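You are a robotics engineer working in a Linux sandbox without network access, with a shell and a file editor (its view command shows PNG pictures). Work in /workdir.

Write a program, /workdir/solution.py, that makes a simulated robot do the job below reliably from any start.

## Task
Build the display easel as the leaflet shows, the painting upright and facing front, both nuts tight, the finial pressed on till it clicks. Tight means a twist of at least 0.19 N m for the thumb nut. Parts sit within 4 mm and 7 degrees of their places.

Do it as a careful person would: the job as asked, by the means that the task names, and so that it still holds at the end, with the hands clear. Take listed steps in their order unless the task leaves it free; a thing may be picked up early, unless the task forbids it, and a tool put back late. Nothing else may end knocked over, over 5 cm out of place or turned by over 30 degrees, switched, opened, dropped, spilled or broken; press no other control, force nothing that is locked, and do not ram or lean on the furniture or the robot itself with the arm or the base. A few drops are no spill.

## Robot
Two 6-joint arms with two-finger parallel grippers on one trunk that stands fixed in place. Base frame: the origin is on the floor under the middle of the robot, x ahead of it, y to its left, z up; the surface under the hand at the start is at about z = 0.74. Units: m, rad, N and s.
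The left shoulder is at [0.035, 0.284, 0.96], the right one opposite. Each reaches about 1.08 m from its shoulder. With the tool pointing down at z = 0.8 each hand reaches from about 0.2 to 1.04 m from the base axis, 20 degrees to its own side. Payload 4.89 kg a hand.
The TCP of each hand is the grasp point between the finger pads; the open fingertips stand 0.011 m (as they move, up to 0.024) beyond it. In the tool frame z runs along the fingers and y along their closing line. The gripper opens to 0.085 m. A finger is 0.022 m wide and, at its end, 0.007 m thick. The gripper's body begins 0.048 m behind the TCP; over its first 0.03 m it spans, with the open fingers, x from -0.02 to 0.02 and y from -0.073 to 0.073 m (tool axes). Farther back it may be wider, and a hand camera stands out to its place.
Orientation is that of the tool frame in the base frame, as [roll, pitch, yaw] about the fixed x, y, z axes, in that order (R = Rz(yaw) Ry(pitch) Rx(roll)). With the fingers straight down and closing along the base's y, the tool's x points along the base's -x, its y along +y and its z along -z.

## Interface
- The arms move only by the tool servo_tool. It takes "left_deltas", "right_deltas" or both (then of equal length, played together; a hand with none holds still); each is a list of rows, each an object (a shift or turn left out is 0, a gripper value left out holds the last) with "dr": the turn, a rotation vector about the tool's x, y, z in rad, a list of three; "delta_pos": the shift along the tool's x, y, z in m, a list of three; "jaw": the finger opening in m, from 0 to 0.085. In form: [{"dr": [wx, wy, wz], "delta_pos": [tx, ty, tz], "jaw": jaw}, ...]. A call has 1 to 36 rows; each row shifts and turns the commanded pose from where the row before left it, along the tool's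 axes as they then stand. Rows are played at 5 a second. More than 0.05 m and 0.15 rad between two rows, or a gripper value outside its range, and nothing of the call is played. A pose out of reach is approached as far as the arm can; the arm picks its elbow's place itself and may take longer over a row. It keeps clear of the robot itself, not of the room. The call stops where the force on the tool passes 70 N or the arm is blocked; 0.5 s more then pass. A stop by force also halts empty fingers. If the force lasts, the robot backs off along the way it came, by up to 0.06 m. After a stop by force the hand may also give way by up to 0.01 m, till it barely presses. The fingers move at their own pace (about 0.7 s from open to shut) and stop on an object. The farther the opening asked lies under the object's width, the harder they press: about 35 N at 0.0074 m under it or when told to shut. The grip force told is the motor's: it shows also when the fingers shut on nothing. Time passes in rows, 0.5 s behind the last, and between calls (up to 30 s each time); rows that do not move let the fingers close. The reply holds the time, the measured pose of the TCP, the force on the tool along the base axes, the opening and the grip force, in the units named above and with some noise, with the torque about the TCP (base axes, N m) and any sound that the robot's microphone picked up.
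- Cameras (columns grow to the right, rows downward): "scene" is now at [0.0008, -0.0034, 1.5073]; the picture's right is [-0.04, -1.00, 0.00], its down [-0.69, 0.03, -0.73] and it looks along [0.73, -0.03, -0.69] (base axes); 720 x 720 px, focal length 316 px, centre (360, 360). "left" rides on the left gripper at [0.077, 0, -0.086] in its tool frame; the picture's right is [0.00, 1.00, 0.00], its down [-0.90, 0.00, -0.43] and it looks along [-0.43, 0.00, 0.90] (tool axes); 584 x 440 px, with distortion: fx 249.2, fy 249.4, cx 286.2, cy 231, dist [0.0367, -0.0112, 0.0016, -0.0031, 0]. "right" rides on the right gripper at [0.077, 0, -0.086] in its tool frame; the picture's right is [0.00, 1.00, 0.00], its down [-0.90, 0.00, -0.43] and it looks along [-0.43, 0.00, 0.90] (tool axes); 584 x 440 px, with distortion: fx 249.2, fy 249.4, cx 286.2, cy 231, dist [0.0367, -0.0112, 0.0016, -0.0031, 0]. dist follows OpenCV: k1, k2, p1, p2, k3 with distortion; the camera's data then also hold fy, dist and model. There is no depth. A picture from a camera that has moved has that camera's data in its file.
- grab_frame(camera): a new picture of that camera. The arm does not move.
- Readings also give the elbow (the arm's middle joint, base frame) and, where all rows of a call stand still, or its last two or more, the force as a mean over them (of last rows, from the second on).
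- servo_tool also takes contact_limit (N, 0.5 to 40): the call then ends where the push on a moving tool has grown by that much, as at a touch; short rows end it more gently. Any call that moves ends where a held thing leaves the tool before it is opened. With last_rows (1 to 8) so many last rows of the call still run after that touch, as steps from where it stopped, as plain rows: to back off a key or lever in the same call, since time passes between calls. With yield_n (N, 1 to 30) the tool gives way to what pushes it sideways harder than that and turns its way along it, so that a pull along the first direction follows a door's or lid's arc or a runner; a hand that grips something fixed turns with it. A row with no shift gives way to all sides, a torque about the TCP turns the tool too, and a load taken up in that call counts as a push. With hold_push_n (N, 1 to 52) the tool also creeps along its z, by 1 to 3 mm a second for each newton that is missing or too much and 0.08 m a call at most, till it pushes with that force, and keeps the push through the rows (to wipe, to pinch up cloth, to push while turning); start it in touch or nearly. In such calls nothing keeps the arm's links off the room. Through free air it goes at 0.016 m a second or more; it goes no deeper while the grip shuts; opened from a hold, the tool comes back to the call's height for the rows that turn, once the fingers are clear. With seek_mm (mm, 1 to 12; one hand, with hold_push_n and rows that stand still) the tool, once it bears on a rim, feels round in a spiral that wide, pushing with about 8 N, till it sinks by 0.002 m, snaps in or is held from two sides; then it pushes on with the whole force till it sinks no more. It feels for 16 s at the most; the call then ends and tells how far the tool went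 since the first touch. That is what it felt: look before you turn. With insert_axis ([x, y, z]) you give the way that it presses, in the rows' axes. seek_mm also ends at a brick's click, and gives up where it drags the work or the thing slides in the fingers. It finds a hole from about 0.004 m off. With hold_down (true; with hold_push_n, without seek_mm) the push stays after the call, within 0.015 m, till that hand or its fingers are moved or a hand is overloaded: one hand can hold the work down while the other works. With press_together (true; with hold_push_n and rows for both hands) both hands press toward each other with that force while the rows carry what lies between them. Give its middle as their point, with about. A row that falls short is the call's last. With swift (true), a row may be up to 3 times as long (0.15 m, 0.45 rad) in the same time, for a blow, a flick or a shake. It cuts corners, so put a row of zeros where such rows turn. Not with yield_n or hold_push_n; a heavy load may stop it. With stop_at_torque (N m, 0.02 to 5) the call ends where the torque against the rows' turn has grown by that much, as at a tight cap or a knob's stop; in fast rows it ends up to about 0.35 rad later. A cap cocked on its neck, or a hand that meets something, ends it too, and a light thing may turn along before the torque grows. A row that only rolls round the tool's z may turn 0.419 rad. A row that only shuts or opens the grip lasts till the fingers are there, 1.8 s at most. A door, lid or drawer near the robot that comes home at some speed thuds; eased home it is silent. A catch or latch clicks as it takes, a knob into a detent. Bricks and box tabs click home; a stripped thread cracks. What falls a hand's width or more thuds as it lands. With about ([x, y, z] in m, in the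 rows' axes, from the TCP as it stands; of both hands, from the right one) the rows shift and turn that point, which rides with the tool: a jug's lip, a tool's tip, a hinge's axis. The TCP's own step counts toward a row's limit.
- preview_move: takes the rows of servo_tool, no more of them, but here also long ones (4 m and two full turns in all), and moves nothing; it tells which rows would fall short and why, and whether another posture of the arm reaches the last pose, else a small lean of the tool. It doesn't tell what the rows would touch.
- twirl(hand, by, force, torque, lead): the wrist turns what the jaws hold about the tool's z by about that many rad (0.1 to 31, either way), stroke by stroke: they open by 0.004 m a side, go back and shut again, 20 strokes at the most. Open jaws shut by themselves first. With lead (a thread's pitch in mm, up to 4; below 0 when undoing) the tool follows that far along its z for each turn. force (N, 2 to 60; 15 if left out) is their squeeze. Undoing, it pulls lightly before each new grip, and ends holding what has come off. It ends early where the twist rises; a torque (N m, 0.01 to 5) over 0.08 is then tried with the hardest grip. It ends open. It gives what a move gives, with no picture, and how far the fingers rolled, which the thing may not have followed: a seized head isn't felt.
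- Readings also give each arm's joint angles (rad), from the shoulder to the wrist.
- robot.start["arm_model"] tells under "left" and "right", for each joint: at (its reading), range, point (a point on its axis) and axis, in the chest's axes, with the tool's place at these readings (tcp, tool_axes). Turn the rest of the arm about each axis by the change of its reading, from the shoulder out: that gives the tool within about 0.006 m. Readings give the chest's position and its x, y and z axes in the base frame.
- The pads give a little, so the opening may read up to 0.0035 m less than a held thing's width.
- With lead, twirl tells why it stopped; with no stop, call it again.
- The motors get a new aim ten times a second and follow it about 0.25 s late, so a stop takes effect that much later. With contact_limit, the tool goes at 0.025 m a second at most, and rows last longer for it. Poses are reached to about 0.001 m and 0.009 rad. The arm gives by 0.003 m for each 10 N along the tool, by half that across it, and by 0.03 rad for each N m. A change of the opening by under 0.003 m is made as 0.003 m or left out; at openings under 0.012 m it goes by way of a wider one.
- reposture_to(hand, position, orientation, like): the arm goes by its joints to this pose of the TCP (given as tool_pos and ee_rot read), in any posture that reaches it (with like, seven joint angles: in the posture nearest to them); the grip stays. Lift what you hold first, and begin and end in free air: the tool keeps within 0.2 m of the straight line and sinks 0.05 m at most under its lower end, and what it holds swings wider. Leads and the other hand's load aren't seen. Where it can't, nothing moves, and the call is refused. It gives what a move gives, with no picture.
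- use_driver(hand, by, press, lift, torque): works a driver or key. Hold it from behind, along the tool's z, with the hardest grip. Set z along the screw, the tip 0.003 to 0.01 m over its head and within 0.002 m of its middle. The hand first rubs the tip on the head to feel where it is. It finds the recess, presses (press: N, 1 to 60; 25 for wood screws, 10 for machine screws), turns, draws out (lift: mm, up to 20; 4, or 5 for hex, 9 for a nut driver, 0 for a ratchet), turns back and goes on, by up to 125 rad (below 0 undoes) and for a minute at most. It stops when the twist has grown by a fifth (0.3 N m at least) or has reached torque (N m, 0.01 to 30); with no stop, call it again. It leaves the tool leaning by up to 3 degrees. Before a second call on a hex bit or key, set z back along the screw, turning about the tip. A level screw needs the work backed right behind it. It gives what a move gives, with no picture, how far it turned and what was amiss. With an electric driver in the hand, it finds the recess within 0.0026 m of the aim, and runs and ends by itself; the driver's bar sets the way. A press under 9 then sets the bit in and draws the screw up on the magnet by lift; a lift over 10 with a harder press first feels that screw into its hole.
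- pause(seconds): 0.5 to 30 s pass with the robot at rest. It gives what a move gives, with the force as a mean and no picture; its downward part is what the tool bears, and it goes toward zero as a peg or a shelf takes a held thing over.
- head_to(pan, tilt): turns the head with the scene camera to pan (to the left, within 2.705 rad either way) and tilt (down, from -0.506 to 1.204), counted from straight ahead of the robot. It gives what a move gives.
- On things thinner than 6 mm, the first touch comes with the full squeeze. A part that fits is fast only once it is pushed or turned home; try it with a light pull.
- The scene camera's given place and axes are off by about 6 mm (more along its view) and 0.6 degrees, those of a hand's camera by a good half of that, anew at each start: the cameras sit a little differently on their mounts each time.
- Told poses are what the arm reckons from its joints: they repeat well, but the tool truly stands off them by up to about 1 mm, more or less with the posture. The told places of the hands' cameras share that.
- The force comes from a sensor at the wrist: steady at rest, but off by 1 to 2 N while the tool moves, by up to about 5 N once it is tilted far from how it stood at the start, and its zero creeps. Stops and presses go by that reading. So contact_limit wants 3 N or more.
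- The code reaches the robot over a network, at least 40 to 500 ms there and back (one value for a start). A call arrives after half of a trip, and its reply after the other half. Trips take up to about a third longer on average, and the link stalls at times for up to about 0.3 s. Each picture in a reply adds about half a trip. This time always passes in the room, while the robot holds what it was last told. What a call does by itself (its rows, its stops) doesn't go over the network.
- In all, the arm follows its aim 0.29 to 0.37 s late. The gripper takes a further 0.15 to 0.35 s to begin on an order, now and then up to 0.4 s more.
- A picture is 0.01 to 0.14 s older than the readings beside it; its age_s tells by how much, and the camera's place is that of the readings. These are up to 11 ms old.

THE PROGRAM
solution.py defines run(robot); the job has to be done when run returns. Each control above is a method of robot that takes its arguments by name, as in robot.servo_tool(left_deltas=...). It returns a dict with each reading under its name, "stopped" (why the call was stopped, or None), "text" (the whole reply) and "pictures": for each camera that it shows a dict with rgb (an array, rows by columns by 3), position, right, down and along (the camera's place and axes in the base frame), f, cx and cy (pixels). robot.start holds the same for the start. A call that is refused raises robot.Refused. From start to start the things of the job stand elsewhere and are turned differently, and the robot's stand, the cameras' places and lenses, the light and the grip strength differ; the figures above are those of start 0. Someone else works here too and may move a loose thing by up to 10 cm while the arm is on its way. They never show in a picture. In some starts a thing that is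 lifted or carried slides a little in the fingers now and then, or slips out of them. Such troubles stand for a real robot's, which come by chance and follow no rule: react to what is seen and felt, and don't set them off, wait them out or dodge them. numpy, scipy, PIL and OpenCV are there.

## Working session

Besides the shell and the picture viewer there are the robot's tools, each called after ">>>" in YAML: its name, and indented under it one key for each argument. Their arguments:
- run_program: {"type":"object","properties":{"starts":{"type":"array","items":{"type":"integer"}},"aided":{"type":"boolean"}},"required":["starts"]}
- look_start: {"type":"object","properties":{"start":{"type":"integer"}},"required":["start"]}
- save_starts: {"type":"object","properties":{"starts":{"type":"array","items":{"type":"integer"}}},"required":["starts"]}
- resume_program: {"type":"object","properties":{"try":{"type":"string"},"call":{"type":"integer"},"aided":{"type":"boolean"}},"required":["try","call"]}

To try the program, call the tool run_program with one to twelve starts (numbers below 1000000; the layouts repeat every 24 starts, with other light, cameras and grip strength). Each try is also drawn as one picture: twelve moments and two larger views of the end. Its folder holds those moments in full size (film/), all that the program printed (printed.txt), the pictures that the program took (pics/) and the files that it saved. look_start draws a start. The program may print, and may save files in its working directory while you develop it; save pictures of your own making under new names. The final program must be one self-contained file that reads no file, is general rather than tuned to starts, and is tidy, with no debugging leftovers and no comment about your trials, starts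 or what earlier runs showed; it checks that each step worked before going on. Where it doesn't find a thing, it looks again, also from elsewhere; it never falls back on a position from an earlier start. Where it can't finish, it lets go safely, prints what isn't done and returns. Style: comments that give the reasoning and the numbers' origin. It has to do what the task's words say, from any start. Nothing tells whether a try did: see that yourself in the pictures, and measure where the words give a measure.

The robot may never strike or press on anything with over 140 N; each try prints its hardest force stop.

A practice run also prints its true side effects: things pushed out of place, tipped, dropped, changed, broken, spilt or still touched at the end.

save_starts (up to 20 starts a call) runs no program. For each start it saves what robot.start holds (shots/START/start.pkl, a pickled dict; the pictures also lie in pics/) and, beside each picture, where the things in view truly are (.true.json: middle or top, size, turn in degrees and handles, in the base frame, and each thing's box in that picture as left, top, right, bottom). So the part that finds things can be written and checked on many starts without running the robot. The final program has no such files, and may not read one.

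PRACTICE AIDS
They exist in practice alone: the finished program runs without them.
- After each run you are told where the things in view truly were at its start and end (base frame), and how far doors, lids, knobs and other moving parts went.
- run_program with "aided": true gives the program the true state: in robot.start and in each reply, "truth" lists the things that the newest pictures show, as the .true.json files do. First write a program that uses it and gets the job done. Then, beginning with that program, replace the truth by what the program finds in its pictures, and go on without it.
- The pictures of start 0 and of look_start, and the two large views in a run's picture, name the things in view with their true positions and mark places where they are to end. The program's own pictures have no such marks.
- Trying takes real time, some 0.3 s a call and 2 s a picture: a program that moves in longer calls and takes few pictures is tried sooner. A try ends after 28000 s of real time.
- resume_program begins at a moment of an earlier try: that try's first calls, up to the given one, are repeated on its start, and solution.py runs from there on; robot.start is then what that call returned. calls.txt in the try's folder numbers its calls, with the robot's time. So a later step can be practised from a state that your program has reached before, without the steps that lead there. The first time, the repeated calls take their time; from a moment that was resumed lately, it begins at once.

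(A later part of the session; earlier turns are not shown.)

```bash
cd /workdir; cat src/f_motion.py src/j_insert.py src/k_run.py
```

```text
# ------------------------------------------------------------------------------------------------
# Moving
# ------------------------------------------------------------------------------------------------

TABLE_BOX = Block((560, 1500), 900, (600, TABLE)).box
CAMERA_IN_TOOL = shift(77, 0, -86) @ ry(-25.5) @ rz(90)
ROW_SHIFT, ROW_TURN, ROWS_PER_CALL = 48, 8.3, 36       # just inside servo_tool's limits


class Arm:
    def __init__(self, side):
        self.side, self.sign = side, 1 if side == 'left' else -1
        self.home = shift(560, self.sign * 400, 1020) @ pointing()
        self.pose = self.opening = self.force = self.torque = None
        self.part = self.grasp = None       # what it holds, and how
        self.source = None                  # the pose from which it took that part
        self.in_hand = None                 # that part's pose in the tool's frame

    def at_home(self):
        return norm(difference(self.pose, self.home)) < 20

    def boxes(self):
        joints = solve_joints(self.side, self.pose)
        hand = (finger_boxes(self.opening) + HAND_BODY).moved(self.pose)
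        return hand if joints is None else hand + link_boxes(self.side, joints)

    def clearance(self, pose, opening, obstacles):
        """Room round the arm at a pose. The body and the links are modelled more roughly than the
        fingers, so they are given more."""
        joints = solve_joints(self.side, pose)
        if joint_margin(joints) < 0:
            return -np.inf
        return min(finger_boxes(opening).moved(pose).gap(obstacles), HAND_BODY.moved(pose).gap(obstacles) - 1,
                   link_boxes(self.side, joints).gap(obstacles) - 10)

    def path(self, start, end, straight=False):
        """Rows' poses from one pose to another, along a line or with the joints moving evenly."""
        first, last = solve_joints(self.side, start), solve_joints(self.side, end)
        if np.allclose(start, end):
            return []
        if not straight and (first is None or last is None):
            return None
        pace = 0.75 if self.part else 1     # loads are carried more slowly
        count = 2
        while True:
            poses = [start @ twist(difference(start, end) * f) if straight
                     else arm_frames(self.side, first + (last - first) * f)[-1] for f in eased(count)]
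            steps = np.array([difference(a, b) for a, b in zip([start, *poses], poses)])
            excess = max(norm(steps[:, :3], axis=1).max() / ROW_SHIFT, norm(steps[:, 3:], axis=1).max() / ROW_TURN)
            if excess <= pace:
                return poses
            count = int(count * excess / pace) + 1

    def tool_for(self, pose):
        """Where the TCP has to be for the held part to be at a pose."""
        return pose @ inv(self.in_hand)


def eased(count):
    """Fractions of a move that starts and ends softly."""
    return (1 - np.cos(np.linspace(0, np.pi, count + 1)[1:])) / 2


class Route:
    """Plans a free move of one arm. Each way of doing so gives the rows' poses, or None."""

    CLEARINGS = [(0, 0), (0, 50), (60, 50), (0, 120), (120, 120), (0, 220), (200, 220)]     # back and up

    def __init__(self, arm, goal, opening, obstacles):
        self.arm, self.goal, self.opening, self.obstacles = arm, goal, max(opening, arm.opening), obstacles
        self.ends = [(pose[:3, 3], max(self.room(pose), -20)) for pose in (arm.pose, goal)]

    def room(self, pose):
        arm = self.arm
        load = arm.part.shape.boxes.moved(pose @ arm.in_hand).gap(self.obstacles) if arm.part else np.inf
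        return min(load, arm.clearance(pose, self.opening, self.obstacles))

    def fits(self, poses):
        """The ends may lie close to things; away from them, 15 mm of room are asked for."""
        return poses is not None and all(
            self.room(pose) >= min(15, *(free - 1 + 0.1 * norm(pose[:3, 3] - end) for end, free in self.ends))
            for pose in poses)

    def plain(self):
        """Where the direct way is blocked, the hand first draws clear, comes in last, or goes by its home."""
        arm, goal = self.arm, self.goal

        def clearings(end):
            poses = (shift(-back, 0, up) @ end for back, up in self.CLEARINGS)
            return [pose for pose in poses if self.fits(arm.path(end, pose, straight=True))]

        pairs = sorted(itertools.product(clearings(arm.pose), clearings(goal)),
                       key=lambda pair: norm(pair[0] - arm.pose) + norm(pair[1] - goal))
        for by_home, (first, last) in itertools.product((False, True), pairs):
            legs = [arm.path(*leg) for leg in itertools.pairwise([first, *[arm.home][:by_home], last])]
            if all(map(self.fits, legs)):
                return [*arm.path(arm.pose, first, straight=True), *itertools.chain(*legs),
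                        *arm.path(last, goal, straight=True), goal]
        return None

    def winding(self):
        """Grows two trees of short random steps, one from each end, until they can be joined."""
        arm, random = self.arm, np.random.default_rng(0)
        trees = [[arm.pose]], [[self.goal]]
        for turn in range(600):
            tree, facing = trees[turn % 2], trees[1 - turn % 2]
            stops = tree[random.integers(len(tree))]
            swing = twist(np.r_[0, 0, 0, random.normal(0, (8, 8, 20))])
            pose = arm.home if random.random() < 0.15 else shift(*random.normal((-20, 0, 25), 50)) @ stops[-1] @ swing
            if self.fits(arm.path(stops[-1], pose)):
                tree.append([*stops, pose])
                nearest = min(facing, key=lambda others: norm(difference(pose, others[-1])))
                if self.fits(arm.path(pose, nearest[-1])):
                    stops = (tree[-1] + nearest[::-1])[::-1 if turn % 2 else 1]
                    return [*itertools.chain(*(arm.path(*leg) for leg in itertools.pairwise(stops))), self.goal]
        return None


class Rig:
    """The robot, and what is known to stand round it."""

    def __init__(self, robot):
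        self.robot = robot
        self.left, self.right = self.arms = Arm('left'), Arm('right')
        self.mounts = {camera: np.eye(4) for camera in ('left', 'right', 'scene')}
        self.things, self.sounds = [], ''
        self.read(robot.start)

    def other(self, arm):
        return self.right if arm is self.left else self.left

    def read(self, reply):
        for arm in self.arms:
            axes = Rotation.from_euler('xyz', reply[f'{arm.side}_ee_rot']).as_matrix()
            arm.pose = frame(axes, 1000 * np.array(reply[f'{arm.side}_tool_pos']))
            arm.opening = 1000 * reply[f'{arm.side}_grip_width']
            arm.force = np.array(reply[f'{arm.side}_wrist_force'])
            arm.torque = np.array(reply[f'{arm.side}_ft_torque'])
            if arm.part:
                arm.part.pose = arm.pose @ arm.in_hand
        self.sounds += str(reply.get('heard') or '')
        return reply

    def steady_force(self, arm):
        return np.array(self.read(self.robot.pause(seconds=0.6))[f'{arm.side}_mean force'])

    def view(self, camera, picture=None):
        picture = picture or self.robot.grab_frame(camera=camera)['pictures'][camera]
        return View(camera, picture, self.mounts[camera], self.left.boxes() + self.right.boxes())

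    def obstacles(self, without=()):
        return TABLE_BOX + boxes_of(thing for thing in self.things if thing not in without)

    def play(self, arm, poses, opening=None, **options):
        """Runs the TCP through some poses, one a row. Tells whether it got through unstopped.

        The rows start from the measured pose, so that each move also makes up for the last one's
        shortfall."""
        steps = [difference(a, b) for a, b in zip([arm.pose, *poses], poses)]
        rows = [{'delta_pos': (step[:3] / 1000).tolist(), 'dr': np.radians(step[3:]).tolist()} for step in steps]
        if rows and opening is not None:
            rows[0]['jaw'] = float(np.clip(opening, 0, FULL_OPEN)) / 1000
        for first in range(0, len(rows), ROWS_PER_CALL):
            reply = self.read(self.robot.servo_tool(
                **{f'{arm.side}_deltas': rows[first:first + ROWS_PER_CALL]}, **options))
            self.check_hold(arm, reply)
            if reply['stopped']:
                return False
        return True

    def check_hold(self, arm, reply):
        if arm.part and ('left the tool' in (reply['stopped'] or '') or arm.opening < 2):
            part, arm.part = arm.part, None
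            raise Astray(part)

    def slide(self, arm, goal, speed=100, **options):
        """Moves in a straight line at about some mm a second."""
        step = difference(arm.pose, goal)
        count = int(max(norm(step[:3]) / (speed / 5), norm(step[3:]) / min(ROW_TURN, speed / 15))) + 1
        return self.play(arm, [arm.pose @ twist(step * (k + 1) / count) for k in range(count)], **options)

    def settle(self, arm, goal):
        """Comes to a pose closely: the joints' friction leaves up to a millimetre each time."""
        self.slide(arm, goal, speed=50)
        point = apply(arm.in_hand, (0, 0, 0)) if arm.part else np.zeros(3)
        for _ in range(3):
            if norm(apply(arm.pose, point) - apply(goal, point)) < 0.3:
                break
            self.slide(arm, goal, speed=50)

    def set_jaws(self, arm, opening):
        self.read(self.robot.servo_tool(**{f'{arm.side}_deltas': [{'jaw': min(opening, FULL_OPEN) / 1000}]}))

    def route(self, arm, goal, opening=0):
        return Route(arm, goal, opening, self.obstacles([arm.part]) + self.other(arm).boxes())

    def travel(self, arm, goal, opening=None):
        poses = self.route(arm, goal, opening or 0).plain()
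        if not poses:
            if not self.other(arm).part:
                self.park(self.other(arm))
            route = self.route(arm, goal, opening or 0)
            poses = route.plain() or route.winding()
        if not poses:
            raise Trouble(f'no free way for the {arm.side} arm')
        if not self.play(arm, poses, opening):
            raise Trouble(f'the {arm.side} arm was stopped on its way')

    def park(self, *arms):
        """Takes some arms home; one that is hemmed in by the other goes second."""
        for plan, arm in itertools.product((Route.plain, Route.plain, Route.winding), arms):
            if not arm.at_home():
                self.play(arm, plan(self.route(arm, arm.home)) or [])

    def aim(self, arm, point, azimuth, elevation, distance=200):
        """Points an empty hand's camera at a point, as nearly as it can from the given direction
        (azimuth 0 looks away from the robot, 90 to its left). Returns the view, or None."""
        others = self.obstacles() + self.other(arm).boxes()
        changes = sorted(itertools.product(range(-40, 41, 10), range(-10, 41, 10), (0, 30, 60, 120)),
                         key=lambda change: abs(change[0]) + abs(change[1]) + change[2] / 3)
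        for turn, rise, back in changes:
            # The point is put 5 degrees off the camera's axis, on the side away from the fingers.
            eye = point - (distance + back) * (rz(azimuth + turn) @ ry(elevation + rise))[:3, 0]
            pose = shift(*eye) @ pointing(azimuth + turn, 69.5 - elevation - rise) @ shift(*-CAMERA_IN_TOOL[:3, 3])
            if (joint_margin(solve_joints(arm.side, pose)) > 3 and arm.clearance(pose, FULL_OPEN, others) > 15
                    and not self.other(arm).boxes().hide(eye, np.array([point]), 5)):
                poses = self.route(arm, pose, FULL_OPEN).plain()
                if poses and self.play(arm, poses, FULL_OPEN):
                    return self.view(arm.side)
        return None

    # -- Putting in. Each way of doing so tells whether the part got home. -------------------------

    def push(self, arm, goal, force, speed=12):
        """Moves the held part toward a pose until it meets something; returns how far short it stays."""
        way = unit(goal[:3, 3] - arm.part.pose[:3, 3])
        self.rig.slide(arm, arm.tool_for(goal), speed, contact_limit=force)
        return (goal[:3, 3] - arm.part.pose[:3, 3]) @ way

    def feel_in(self, arm, mouth, depth):
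        """Tries the held part at a close-fitting hole: as measured, then a little to each side."""
        held = arm.in_hand
        for aside in [np.eye(4)] + [shift(*rz(angle)[:3, 0] * 0.9) for angle in (0, 180, 60, 240, 120, 300)]:
            arm.in_hand = held @ aside
            self.rig.settle(arm, arm.tool_for(mouth @ shift(z=2.5)))
            if self.push(arm, mouth @ shift(z=-depth - 2), 4) < 4:
                return True
        arm.in_hand = held
        return False

    def put_in(self, step, arm):
        return self.push(arm, self.target(step, -2), 6, 12 if step.depth < 50 else 25) < 4.5

    def put_in_peg(self, step, arm):
        """A peg that misses its hole pushes the whole easel along, which takes about 3 N."""
        free = self.rig.steady_force(arm)
        self.push(arm, self.target(step, step.depth - 6), 8)
        if (free - self.rig.steady_force(arm)) @ self.base.pose[:3, 1] > 1.8:
            return False
        return self.put_in(step, arm)

    def put_in_ledge(self, step, arm):
        """The pegs' weight tips the uprights forward. So once the ledge is on the mast, it is drawn
        forward, with the mast, until its back has passed their shoulders."""
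        if self.push(arm, self.target(step, SHOULDER + 8 - PEG_TOP), 5) > 2:
            return False
        sideways = difference(self.across(SHOULDER), arm.part.pose)[0]
        forward = min(1.5, 4 + difference(self.base.pose @ on_post(0, SHOULDER), self.across(SHOULDER))[1])
        for turn in (0, 1, -1):
            way = self.across(SHOULDER) @ shift(sideways, -forward) @ rz(turn)
            self.rig.slide(arm, arm.tool_for(way @ shift(z=4)), 20)
            if self.push(arm, way @ shift(z=-10), 4) < 2:
                self.push(arm, self.base.pose @ on_post(0, SHOULDER - 25), 6)
                return self.push(arm, self.base.pose @ step.before_seat(-2), 6, 25) < 5
        return False

    def put_in_painting(self, step, arm):
        """Held off its middle, it can droop on the way. So it is centred once it stands on the ledge."""
        if not self.put_in(step, arm):
            return False
        self.measure([self.rig.view('left'), self.rig.view('right')], arm, 0.6)
        aside = difference(self.target(step), arm.part.pose)[0]
        self.rig.slide(arm, shift(*-aside * self.base.pose[:3, 0]) @ arm.pose, 10)
        return True

    def put_in_rail(self, step, arm):
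        """The mast enters first and is then led to where both holes lie over their studs."""
        if self.push(arm, self.target(step, STUD_TIP + 3 - SHOULDER), 5) > 2:
            return False
        self.close_in(arm, lambda: self.across(STUD_TIP) @ shift(z=3))
        return (self.feel_in(arm, self.across(STUD_TIP), 6)
                and self.push(arm, self.across(STUD_TIP) @ shift(z=SHOULDER - STUD_TIP - 2), 5) < 4.5)

    def wind_back(self, step, arm):
        """A nut is alike all round, so it can be offered with the wrist wound back for a long turn."""
        wrist = solve_joints(arm.side, arm.tool_for(self.target(step, step.depth)))[5]
        arm.in_hand = arm.in_hand @ rz(arm.sign * wrist - 155)

    def put_in_nut(self, step, arm):
        """The nut slips 4 mm onto the stud. One long turn then has to start the thread, since the
        jaws open between the strokes that follow. If it has, a light pull lifts the upright."""
        rig = self.rig
        rig.park(rig.other(arm))
        free = rig.steady_force(arm)
        if not self.feel_in(arm, self.target(step, step.depth), 4.5):
            return False
        rig.play(arm, [arm.tool_for(arm.part.pose @ rz(-angle)) for angle in range(8, 301, 8)], hold_push_n=3)
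        turned = arm.pose
        rig.slide(arm, shift(z=2.5) @ turned, 10)
        caught = rig.steady_force(arm)[2] < free[2] - 0.8
        rig.slide(arm, turned, 10)
        if not caught:      # turned back all the same, so that lifting it cannot pull the upright out
            rig.play(arm, [arm.tool_for(arm.part.pose @ rz(angle)) for angle in range(8, 301, 8)])
        return caught

    def put_in_finial(self, step, arm):
        """The posts have a degree of play, and the painting tips them forward. So the finial also
        serves to lean them back once. That puts their feet against the sockets' front walls, and
        they then come to rest upright."""
        self.rig.sounds = ''
        if not self.feel_in(arm, self.target(step, step.depth), step.depth - 2.5):
            return False
        for back in (4.5, 0.5):
            self.rig.slide(arm, arm.tool_for(self.base.pose @ step.before_seat(1) @ shift(y=back)), 8)
        self.built['mast'].pose = self.base.pose @ on_post(0, 0)
        return True

    # -- Making fast -----------------------------------------------------------------------------

    def reach_down(self, arm, point):
        """Brings the TCP to a point with the fingers straight down, turned as they are."""
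        self.rig.settle(arm, shift(*point) @ pointing(heading(arm.pose[:, 1]) - 90))

    def tighten(self, step, arm):
        """Runs a nut down, about five turns. The hand wanders, so it is centred every four strokes.
        The twist is then measured over a last 3 degrees."""
        rig = self.rig
        for _ in range(8):
            self.reach_down(arm, tool_on(HOLDS['nut'][0], self.target(step, 2.5), 0, 0)[:3, 3])
            if rig.read(rig.robot.twirl(hand=arm.side, by=10.4, force=15, torque=TIGHT, lead=1))['stopped']:
                rig.set_jaws(arm, 0)
                holding, slack = arm.opening > 20, arm.torque[2]
                rig.slide(arm, arm.pose @ rz(3), 20)
                twisted = arm.torque[2] - slack
                rig.set_jaws(arm, HOLDS['nut'][0].opening)
                if not holding:
                    raise Astray(self.built[step.name])
                if twisted > TIGHT:
                    return
        raise Trouble(f'the {step.name} does not get tight')

    def snug_pegs(self):
        """Turning the nuts rocks the uprights, which works the pegs out by 2 or 3 mm. The shut
        fingers' upper edge pushes each one back, until the easel itself starts to give way."""
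        rig, arm = self.rig, self.rig.right
        for step in STEPS[3:5]:
            head = apply(self.base.pose @ step.seat, (0, -PEG_HEAD, -4))       # a peg droops in its hole
            touch = shift(*head) @ pointing(heading(self.base.pose[:, 1]), 45) @ inv(UPPER_EDGE)
            way = self.base.pose[:3, 1]
            rig.travel(arm, shift(*-15 * way) @ touch, 0)
            rig.settle(arm, shift(*-8 * way) @ touch)
            free = rig.steady_force(arm)
            for distance in (0, 1.5, 3, 4.5):
                rig.slide(arm, shift(*distance * way) @ touch, 10, contact_limit=8)
                if (free - rig.steady_force(arm)) @ way > 2:
                    break
            rig.slide(arm, shift(*-15 * way) @ touch, 30)
        rig.park(arm)

    def press_home(self, step, arm):
        """The finial would slide in the fingers before it clicks, so their tips press on its top."""
        rig = self.rig
        top = self.target(step, FINIAL_TOP + fingertip(0))[:3, 3]
        self.reach_down(arm, top + (0, 0, 12))
        rig.set_jaws(arm, 0)
        for force in (22, 30, 40):
            rig.slide(arm, shift(z=top[2] - 16 - arm.pose[2, 3]) @ arm.pose, 10, contact_limit=force)
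            self.reach_down(arm, top + (0, 0, 5))
            if 'snap' in rig.sounds or 'click' in rig.sounds:
                return
        raise Trouble('the finial does not click')

    # -- One step --------------------------------------------------------------------------------

    def fetch(self, step):
        """Picks up a part for a step; returns the arm that holds it."""
        for _ in range(4):
            options = [(self.direct_grasp(step, part, part.pose), part) for part in self.bench.of_kind(step.kind)]
            grasp, part = min(options, key=lambda option: option[0].cost if option[0] else np.inf)
            if grasp:
                self.bench.pick(part, grasp)
                return grasp.arm
            self.free_up(part, step)
        raise Trouble(f'no grasp for the {step.name}')

    def check(self, step, views):
        """Whether a part that was let go sits in its place; raises if it is not there at all."""
        rig, part = self.rig, self.built[step.name]
        for further in (False, True):
            if further:
                rig.park(*rig.arms)
                views = list(filter(None, (rig.aim(arm, part.middle, -arm.sign * 50, 25) for arm in rig.arms)))
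            seen = self.measure(views, looseness=1 + further).agreement(part) > LIKELY
            off = difference(self.target(step), part.pose)
            if seen and norm(off[:3]) < 3.5 and norm(off[3:]) < 6:
                return True
        if not seen:
            raise Astray(part)
        return False

    def release(self, step, arm):
        """Lets go of a part in its place and makes it fast; takes hold again if it does not sit right."""
        rig, part = self.rig, arm.part
        self.bench.let_go(arm)
        self.bench.loose.remove(part)
        self.built[step.name] = part
        if step.kind in ROUND_KINDS:
            (self.tighten if step.kind == 'nut' else self.press_home)(step, arm)
            part.pose = self.target(step)
        rig.slide(arm, arm.pose @ shift(z=-RETREAT), 60)
        if self.check(step, [rig.view('left'), rig.view('right')]) or step.kind in ROUND_KINDS:
            return True
        tool = arm.tool_for(part.pose)
        rig.travel(arm, tool @ shift(z=-RETREAT), arm.grasp.hold.opening)
        rig.slide(arm, tool, 20, contact_limit=8)
        rig.set_jaws(arm, 0)
        arm.part = self.built.pop(step.name)
        self.bench.loose.append(part)
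        return False

    def install(self, step):
        if step.name in self.built:
            raise Trouble(f'the {step.name} is on, but not fast')
        arm = self.fetch(step)
        for _ in range(3):
            if step.kind == 'nut':
                self.wind_back(step, arm)
            self.line_up(step, arm)
            if getattr(self, f'put_in_{step.kind}', self.put_in)(step, arm) and self.release(step, arm):
                return self.rig.park(*self.rig.arms)
            self.rig.slide(arm, arm.tool_for(self.target(step, step.depth + 22)), 30)
        raise Trouble(f'the {step.name} would not go in')

    # -- The whole job ---------------------------------------------------------------------------

    def free_hands(self):
        for arm in self.rig.arms:
            if arm.part:
                self.bench.put_away(arm)
        self.rig.park(*self.rig.arms)

    def attempt(self, action, *arguments):
        """After a trouble the hands are freed, and what has gone astray is looked for."""
        for again in range(ATTEMPTS):
            try:
                if again:
                    self.free_hands()
                self.bench.search()
                return action(*arguments)
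            except Exception as trouble:        # also a call that the robot refuses
                print(f'Trouble: {trouble}')
                if isinstance(trouble, Astray):
                    if trouble.part in self.built.values():
                        self.bench.loose.append(self.built.popitem()[1])
                    self.bench.lose(trouble.part)
        raise Trouble('too many attempts have failed')

    def build(self):
        for action in (self.bench.survey, self.bench.map_table, self.place_base, self.fetch_outliers):
            self.attempt(action)
        for step in STEPS:
            if step.kind == 'finial':
                self.attempt(self.snug_pegs)
            self.attempt(self.install, step)

    def give_up(self):
        """Lays down what the hands hold, and takes them clear."""
        try:
            self.free_hands()
        except Exception as trouble:
            print(f'Trouble: {trouble}')
        print('Not done: ' + ', '.join(step.name for step in STEPS if step.name not in self.built))


def run(robot):
    builder = Builder(robot)
    try:
        builder.build()
    except Trouble:
        builder.give_up()
```

```bash
cd /workdir; cat dev/mb.py; cat dev/z_dev.py; ls runs | tail -20
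```

```text
from mc import *
for seed in range(int(sys.argv[1]),24,2):
    rng=np.random.default_rng(seed); b=make(seed,rng); b.rig.park(*b.rig.arms)
    tryit(b,seed,'base','base',lambda c:c.attempt(c.place_base),rng,3)


# ======================= DEV HOOKS =======================
import json, pickle, os, sys, time, functools
np.set_printoptions(precision=1, suppress=True, linewidth=200)
CFG = {}
exec(CFG_TEXT, CFG)
class Stop(BaseException): pass
class Counting:
    def __init__(s, robot, n): s.r, s.n, s.last, s.t, s.truth, s.start, s.Refused, s.reply = robot, n, n, robot.start['time_s'], robot.start.get('truth'), robot.start, robot.Refused, robot.start
    def __getattr__(s, name):
        f = getattr(s.r, name)
        def call(**k):
            s.n += 1; r = f(**k)
            if 'left_tool_pos' in r and name == 'servo_tool' and 'deltas' in str(list(k)) and [x for v in k.values() if isinstance(v, list) for x in v if abs(x.get('dr', [0, 0, 0])[2] - 0.0175) < 1e-4 and len(v) == 3]: log(' twist', r['left_ft_torque'], r['right_ft_torque'])
            if 'left_tool_pos' in r: s.last = s.n; s.t = r['time_s']; s.reply = r
            if r.get('truth'): s.truth = r['truth']
            snd = [l for l in r['text'].split('\n') if 'sound' in l.lower() or 'heard' in l.lower()]
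            if snd: log('SOUND', snd)
            if name not in ('servo_tool', 'grab_frame', 'pause'): log(name, {a: b for a, b in r.items() if not a.startswith(('left_', 'right_', 'chest', 'head', 'text', 'truth', 'pictures', 'time')) and 'joints allow' not in a})
            elif r.get('stopped') and 'as was asked' not in r['stopped']: log('STOP', r['stopped'][:110])
            return r
        return call
R = None
_print = print; LOG = open('log.txt', 'w')
def log(*a):
    import traceback
    if a[0].startswith('Trouble') and not isinstance(sys.exc_info()[1], Trouble): a = (*a, traceback.format_exc())
    _print(f'[{R.n}]', *a, flush=True, file=LOG)
    if CFG.get('ECHO') or a[0].startswith(('FINAL', 'Trouble', 'Not done', 'end')): _print(f'[{R.n}]', *a, flush=True)
print = log
KIND={'easel base':'base','easel upright':'upright','easel mast':'mast','ledge peg':'peg','easel ledge':'ledge','lighthouse painting':'painting','canvas clamp':'clamp','easel top rail':'rail','thumb nut':'nut','mast finial':'finial'}
def terr(p):
    c = [t for t in R.truth or [] if KIND.get(t['name']) == p.kind]
    if not c: return ''
    t = min(c, key=lambda t: norm(np.array(t['centre']) * 1000 - p.middle))
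    return f"e{np.round(p.middle - np.array(t['centre']) * 1000).astype(int).tolist()}".replace(' ', '')
_view = Rig.view
def view(self, camera, picture=None):
    picture = picture or self.robot.grab_frame(camera=camera)['pictures'][camera]
    v = _view(self, camera, picture); v.n = R.n; v.raw = np.asarray(picture['rgb'])
    pickle.dump(dict(camera=camera, picture={k: (cv2.imencode('.png', v.raw)[1] if k == 'rgb' else x) for k, x in picture.items()}, mount=self.mounts[camera], boxes=(v.robot_boxes.poses, v.robot_boxes.halves),
        things=[(t.kind, t.pose) for t in self.things], arms=[(a.pose, a.opening, a.part and self.things.index(a.part)) for a in self.arms]), open(f'v{R.n:03d}{camera[0]}.pkl', 'wb'))
    return v
Rig.view = view
_measure = Builder.measure
def measure(self, views, arm=None, *a, **k):
    before = arm and arm.in_hand; b0 = self.base.pose
    fit = _measure(self, views, arm, *a, **k)
    pickle.dump(dict(views=[(f'v{v.n:03d}{v.camera[0]}', v.pose) for v in views], things=[(t.kind, t.pose) for t in self.rig.things], held=arm and self.rig.things.index(arm.part)), open(f'm{R.n:03d}.pkl', 'wb'))
    if CFG.get('VERBOSE', 1):
        p = arm.part if arm else list(self.built.values())[-1] if self.built else self.base
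        log(' meas', p.kind, f'{fit.agreement(p):.2f}', terr(p), 'hand', difference(before, arm.in_hand) if arm else '', 'base', difference(b0, self.base.pose)[[0, 1, 5]], f'{fit.agreement(self.base):.2f}')
    return fit
Builder.measure = measure
_push = Builder.push
def push(self, arm, goal, *a, **k):
    f0 = arm.force; r = _push(self, arm, goal, *a, **k)
    if CFG.get('VERBOSE', 1): log(' push', f'short {r:.1f}', 'dF', arm.force - f0)
    return r
Builder.push = push
_pick = Bench.take_hold
def pick(self, part, grasp):
    T = grasp.tool(part.pose); p0 = part.middle
    log('pick', part.kind, grasp.arm.side, [h is grasp.hold for h in HOLDS[part.kind]].index(True), p0.round(), 'z', T[:3, 2], f'lean {grasp.lean}' if grasp.lean else '', f't={R.t:.0f}')
    _pick(self, part, grasp)
    if CFG.get('VERBOSE', 1): log(' held', f'{grasp.arm.opening:.1f}', R.reply[grasp.arm.side + '_grip_force'], 'N')
Bench.take_hold = pick
_still = Bench.still_there
def still_there(self, part, view, reach):
    t = Part(part.kind, part.pose); a = Fit([view], [t], [lying(t, reach)], [x for x in self.rig.things if x is not part]).agreement(t); d = t.middle - part.middle
    r = _still(self, part, view, reach)
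    if not r or CFG.get('VERBOSE', 1) > 1 or a < 0.5 or view.filled(t) < 0.95 and part.kind != 'painting': log(' look', r, f'{a:.2f} fill {view.filled(t):.2f}', d)
    return r
Bench.still_there = still_there
_steady = Rig.steady_force
def steady_force(self, arm):
    r = _steady(self, arm); log(' steady', r); return r
Rig.steady_force = steady_force
_check = Builder.check
def check(self, step, views):
    try: return _check(self, step, views)
    finally:
        if step.name in self.built:
            p = self.built[step.name]; log(' check', step.name, difference(self.base.pose @ step.seat, p.pose), 'fill', np.round([v.filled(p) for v in views], 2).tolist())
Builder.check = check
def final(b):
    R.grab_frame(camera='scene')
    T = [t for t in R.truth or [] if t['name'] in KIND]
    json.dump(R.truth, open('truth_end.json', 'w'))
    B = [t for t in T if t['name'] == 'easel base']
    if not B: return
    P = shift(*np.array(B[0]['centre'][:2]) * 1000, TABLE) @ rz(B[0]['yaw']); out = []
    for st in STEPS:
        m = apply(st.seat, SHAPES[st.kind].middle); c = [(apply(inv(P), np.array(t['centre']) * 1000) - m, t) for t in T if KIND[t['name']] == st.kind]
        if c and st.name in b.built:
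            d, t = min(c, key=lambda c: norm(c[0]))
            out.append(f"{st.name}{d.round().astype(int).tolist()}t{t['tilt']:.0f}".replace(' ', '') + ('' if st.kind in ROUND_KINDS else f"y{(t['yaw'] - B[0]['yaw'] + 90) % 180 - 90:.0f}"))
    log('FINAL', ' '.join(out))
def save(b, name):
    T = b.rig.things
    pickle.dump(dict(call=R.last, things=[(t.kind, t.pose) for t in T], loose=[T.index(p) for p in b.bench.loose], built={k: T.index(p) for k, p in b.built.items()}, base=b.base and T.index(b.base),
        site=b.site, free=b.bench.free, mounts=b.rig.mounts, extra={k: v for k, v in vars(b).items() if k not in ('rig', 'bench', 'base', 'site', 'built')}), open(f's_{name}.pkl', 'wb'))
    log('== done', name, 'call', R.last, f't={R.t:.0f}')
def load(b, d):
    T = b.rig.things = [Part(*t) for t in d['things']]
    b.bench.loose = [T[i] for i in d['loose']]; b.built = {k: T[i] for k, i in d['built'].items()}
    b.base = None if d['base'] is None else T[d['base']]; b.site = d['site']; b.bench.free = d['free']; b.rig.mounts = d['mounts']; vars(b).update(d.get('extra', {}))
_attempt = Builder.attempt
SKIP = [None]; BB = []
def attempt(self, action, *a):
    name = (a[0].name if a else action.__name__).replace(' ', '')
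    if SKIP[0]:
        if SKIP[0] == name: SKIP[0] = None
        return
    _attempt(self, action, *a)
    if name == 'survey' and R.start.get('truth'):
        log('survey', [(p.kind, terr(p)) for p in self.bench.loose if terr(p) and max(map(abs, eval(terr(p)[1:]))) > 2])
    save(self, name)
    if name == CFG.get('STOP'): log({st.name: difference(self.base.pose @ st.seat, self.built[st.name].pose).round(1).tolist() for st in STEPS if st.name in self.built})
    if name == CFG.get('STOP'): raise Stop
Builder.attempt = attempt
_init = Builder.__init__
def init(self, robot):
    _init(self, robot); BB.append(self)
    if CFG.get('RESUME'):
        load(self, pickle.load(open('/workdir/runs/%s/s_%s.pkl' % CFG['RESUME'], 'rb'))); SKIP[0] = CFG['RESUME'][1]
Builder.__init__ = init
ATTEMPTS = CFG.get('ATTEMPTS', ATTEMPTS)
if CFG.get('PATCH'): exec(CFG['PATCH'])
DROP = [None]
_play = Rig.play
def play(self, arm, poses, opening=None, **o):
    if DROP[0] is not None and arm.part and len(poses) > 8 and not o:
        k = min(DROP[0], len(poses) - 5); DROP[0] = None; part = arm.part; poses = poses[:k + 4][:36]
        steps = [difference(a, b) for a, b in zip([arm.pose, *poses], poses)]
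        rows = [{'delta_pos': (st[:3] / 1000).tolist(), 'dr': np.radians(st[3:]).tolist()} for st in steps]
        rows[max(0, k - 1)]['jaw'] = min(85, arm.opening + 9) / 1000
        at = poses[k + 1] @ arm.in_hand
        self.read(self.robot.servo_tool(**{f'{arm.side}_deltas': rows})); arm.part = None
        log('FORCED DROP', part.kind, 'row', k, 'at', apply(at, part.shape.middle).round())
        raise Astray(part)
    return _play(self, arm, poses, opening, **o)
Rig.play = play
if CFG.get('EXTRA'): exec(open('/workdir/dev/' + CFG['EXTRA']).read())
_run = run
def run(robot):
    global R
    R = Counting(robot, pickle.load(open('/workdir/runs/%s/s_%s.pkl' % CFG['RESUME'], 'rb'))['call'] if CFG.get('RESUME') else 0)
    t = time.process_time()
    try: _run(R)
    except Stop: pass
    if R.start.get('truth'): final(BB[0])
    log(f'end t={R.t:.0f} cpu={time.process_time() - t:.0f}')
024_start7
024_start9
025_start14
025_start15
025_start16
025_start17
026_start38
026_start39
026_start40
026_start41
026_start42
026_start43
026_start44
026_start45
027_start45
028_start38
028_start39
028_start42
028_start45
029_start39
```

```bash
cd /workdir; cat dev/mc.py; cat dev/ed.py; sed -n 1,80p dev/mock.py
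```

```text
# displacement Monte Carlo: shift the part about to be used and see whether a plan remains
from mock import *
import dv, copy
def make(seed,rng):
    R=Mock(seed); b=Builder(R); P,F=true_scene(seed)
    for p in P: p.pose=shift(*rng.normal(0,1,2),0)@shift(*p.middle)@rz(rng.normal(0,1))@shift(*-p.middle)@p.pose
    b.rig.things=P+F+[Part('leaflet',shift(1150,0,740)@rz(-90))]; b.bench.loose=list(P); b.bench.free=(GRID_X>600)&(abs(GRID_Y)<600)
    return b
class FF:
    def agreement(s,p): return 1
dv.Fit=lambda *a,**k: FF(); Rig.view=lambda s,c,picture=None:1; Bench.still_there=Bench.right_way_round=lambda *a:True; Builder.measure=lambda *a,**k: FF()
Builder.tighten=Builder.press_home=Builder.check=lambda *a:True; Builder.put_in_nut=lambda s,st,arm:(s.rig.park(s.rig.other(arm)),True)[1]
_pick=Bench.take_hold
def pk(s,part,g): s.rig.robot.width=g.hold.width; _pick(s,part,g)
Bench.take_hold=pk
def _drag(s,part,_d=Bench.drag):
    m=part.middle
    try: _d(s,part)
    except Astray: print('  dragged',part.kind,m.round(),(part.middle-m).round()); raise
Bench.drag=_drag
def _lose(s,part): pass
Bench.lose=_lose
def clone(b):
    st=b.rig.robot.start; memo={id(st):st}
    for sh in SHAPES.values(): memo[id(sh)]=sh
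    for hs in HOLDS.values():
        for h in hs: memo[id(h)]=h
    return copy.deepcopy(b,memo)
def displace(b,kind,rng):
    p=rng.choice(b.bench.of_kind(kind)); others=boxes_of(t for t in b.rig.things if t is not p)
    for _ in range(100):
        a=rng.uniform(0,360); q=Part(kind,shift(*rz(a)[:3,0]*rng.uniform(50,100))@p.pose)
        if kind=='peg': q.pose=resting('peg',RESTS['peg'][0],*q.middle[:2],heading(q.pose[:,0]))
        if q.boxes.gap(others)>8 and b.bench.free[covered([q],5)].all() and q.middle[0]<1080: p.pose=q.pose; return p
def tryit(b,seed,name,kind,f,rng,K):
    for k in range(K):
        c=clone(b); p=displace(c,kind,rng)
        if p is None: continue
        if kind in('upright','peg','nut') and name!='base':
            pass
        snap=pickle.dumps((name,[(t.kind,t.pose) for t in c.rig.things],[c.rig.things.index(x) for x in c.bench.loose],{n:c.rig.things.index(x) for n,x in c.built.items()},c.site,c.rig.things.index(p))); m=p.middle; h=heading(p.pose[:,0]); t=time.time()
        try: f(c); print('ok',seed,name,f'{time.time()-t:.0f}',flush=True)
        except Trouble as e:
            print('FAIL',seed,name,k,m.round(),round(h),e,f'{time.time()-t:.0f}s',flush=True); open(f'/workdir/dev/fails/{seed}_{name.replace(" ","")}_{k}.pkl','wb').write(snap)
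def restore(f):
    name,T,loose,built,site,ip=pickle.load(open(f'/workdir/dev/fails/{f}.pkl','rb')); b=make(0,np.random.default_rng(0)); T=b.rig.things=[Part(*t) for t in T]; b.bench.loose=[T[i] for i in loose]; b.built={k:T[i] for k,i in built.items()}; b.site=site
    if name!='base': b.base=[t for t in T if t.kind=='base'][0]
    for a in b.rig.arms: a.pose=b.rig.robot.P[a.side]=a.home
    return b,T[ip],name
if __name__=='__main__':
  os.makedirs('/workdir/dev/fails',exist_ok=True); K=int(sys.argv[1])
  for seed in map(int,sys.argv[2:]):
    rng=np.random.default_rng(seed); b=make(seed,rng)
    try:
        b.rig.park(*b.rig.arms)
        tryit(b,seed,'base','base',lambda c:c.attempt(c.place_base),rng,K)
        b.place_base(); b.fetch_outliers()
        for st in STEPS:
            if st.name in('mast','right upright','left peg','ledge','clamp','rail','right nut','finial'): tryit(b,seed,st.name,st.kind,lambda c:c.attempt(c.install,st),rng,K)
            if st.kind=='finial': b.snug_pegs()
            b.install(st)
    except Trouble as e: print('FAIL plain',seed,e,flush=True)
def edit(p, *pairs):
    s=open(p).read()
    for a,b in pairs:
        if isinstance(a,tuple):
            i=s.index(a[0]); j=s.index(a[1],i) if a[1] else len(s); s=s[:i]+b+s[j:]
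        else:
            assert s.count(a)==1,(p,a,s.count(a)); s=s.replace(a,b)
    open(p,'w').write(s)
from dv import *
import warnings; warnings.filterwarnings("ignore")
class Mock:
    class Refused(Exception): pass
    def __init__(s,seed):
        s.start=pickle.load(open(f'/workdir/shots/{seed}/start.pkl','rb')); s.P={h:rpose(s.start,h) for h in('left','right')}; s.w={'left':85.,'right':85.}; s.t=0; s.width=0
    def reply(s):
        r={'stopped':None}
        for h in s.P:
            r[h+'_tool_pos']=s.P[h][:3,3]/1000; r[h+'_ee_rot']=Rotation.from_matrix(s.P[h][:3,:3]).as_euler('xyz'); r[h+'_grip_width']=s.w[h]/1000; r[h+'_wrist_force']=r[h+'_mean force']=r[h+'_ft_torque']=np.zeros(3)
        return r
    def servo_tool(s,left_deltas=(),right_deltas=(),**k):
        for h,rows in(('left',left_deltas),('right',right_deltas)):
            for r in rows:
                d=np.r_[np.array(r.get('delta_pos',[0,0,0]))*1000,np.degrees(r.get('dr',[0,0,0]))]
                assert norm(d[:3])<=50 and norm(d[3:])<=8.59,d
                s.P[h]=s.P[h]@twist(d); s.t+=0.2
                if 'jaw' in r: s.w[h]=r['jaw']*1000 or s.width
        s.t+=0.7
        return s.reply()
    def pause(s,**k): return s.reply()
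    def twirl(s,**k): return s.reply()
def true_scene(seed):
    P=[p for p in trueparts(seed) if p.kind not in('holder','rest')]
    pa=[p for p in P if p.kind=='painting'][0]; pg=[p for p in P if p.kind=='peg']; m=(pg[0].pose+pg[1].pose)/2
    for p in P:
        if p.kind not in STANDS: p.pose[2,3]+=TABLE-p.boxes.corners()[...,2].min()
    F=[Part('holder',shift(*pa.pose[:2,3],740)@rz(heading(pa.pose[:,0]))),Part('rest',shift(*(m@shift(y=-22))[:2,3],740)@rz(heading(m[:,0])))]
    return P,F
def main(seed):
  if 1:
    t=time.time(); R=Mock(seed); b=Builder(R); P,F=true_scene(seed); b.rig.things=P+F; b.bench.loose=list(P); b.bench.free=(GRID_X>600)&(abs(GRID_Y)<600)
    log=[]
    class FF:
        def agreement(s,p): return 1
    b.rig.view=lambda c,picture=None: 1; b.bench.still_there=lambda p,v,r: True; import dv; dv.Fit=lambda *a,**k: FF(); b.measure=lambda *a,**k: FF()
    pick=b.bench.take_hold
    def pk(part,g):
        R.width=g.hold.width; T=g.tool(part.pose); tilt=np.degrees(np.arcsin(T[2,0]*-1))
        log.append(f"{part.kind[:3]}{'' if b.base else '*'}:{g.arm.side[0]}{[h is g.hold for h in HOLDS[part.kind]].index(True)},{heading(T[:,1])-90:.0f},{tilt:.0f}"+(f',l{g.lean}' if g.lean else '')); pick(part,g)
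    b.bench.take_hold=pk
    pin=b.put_in_nut; b.put_in_nut=lambda st,arm: (b.rig.park(b.rig.other(arm)),True)[1]; b.tighten=b.press_home=b.check=b.bench.right_way_round=lambda *a: True
    aim=b.rig.aim
    def am(arm,pt,az,el,*a):
        v=aim(arm,pt,az,el,*a); c=apply(arm.pose,CAMERA_IN_TOOL[:3,3]); d=pt-c; e=(heading(d)-az,np.degrees(np.arcsin(-d[2]/norm(d)))-el,norm(d)-200)
        if v is None: log.append('NOAIM')
        elif abs(e[0])+abs(e[1])+e[2]/3>25: log.append('(%.0f,%.0f,%.0f)'%e)
        return v
    b.rig.aim=am
    try:
        list(b.bench.look_round(b.rig.arms,LOOKOUTS[:4]))
        b.place_base(); b.rig.park(*b.rig.arms); b.fetch_outliers()
        for st in STEPS:
            if st.kind=='finial': b.snug_pegs()
            b.install(st)
    except Trouble as e: log.append('!!!! '+str(e))
    print(seed,b.site[:2,3],' '.join(log),f'sim {R.t:.0f} cpu {time.time()-t:.0f}',flush=True)
    return b
if __name__=='__main__':
  for seed in map(int,sys.argv[1:]): main(seed)
```

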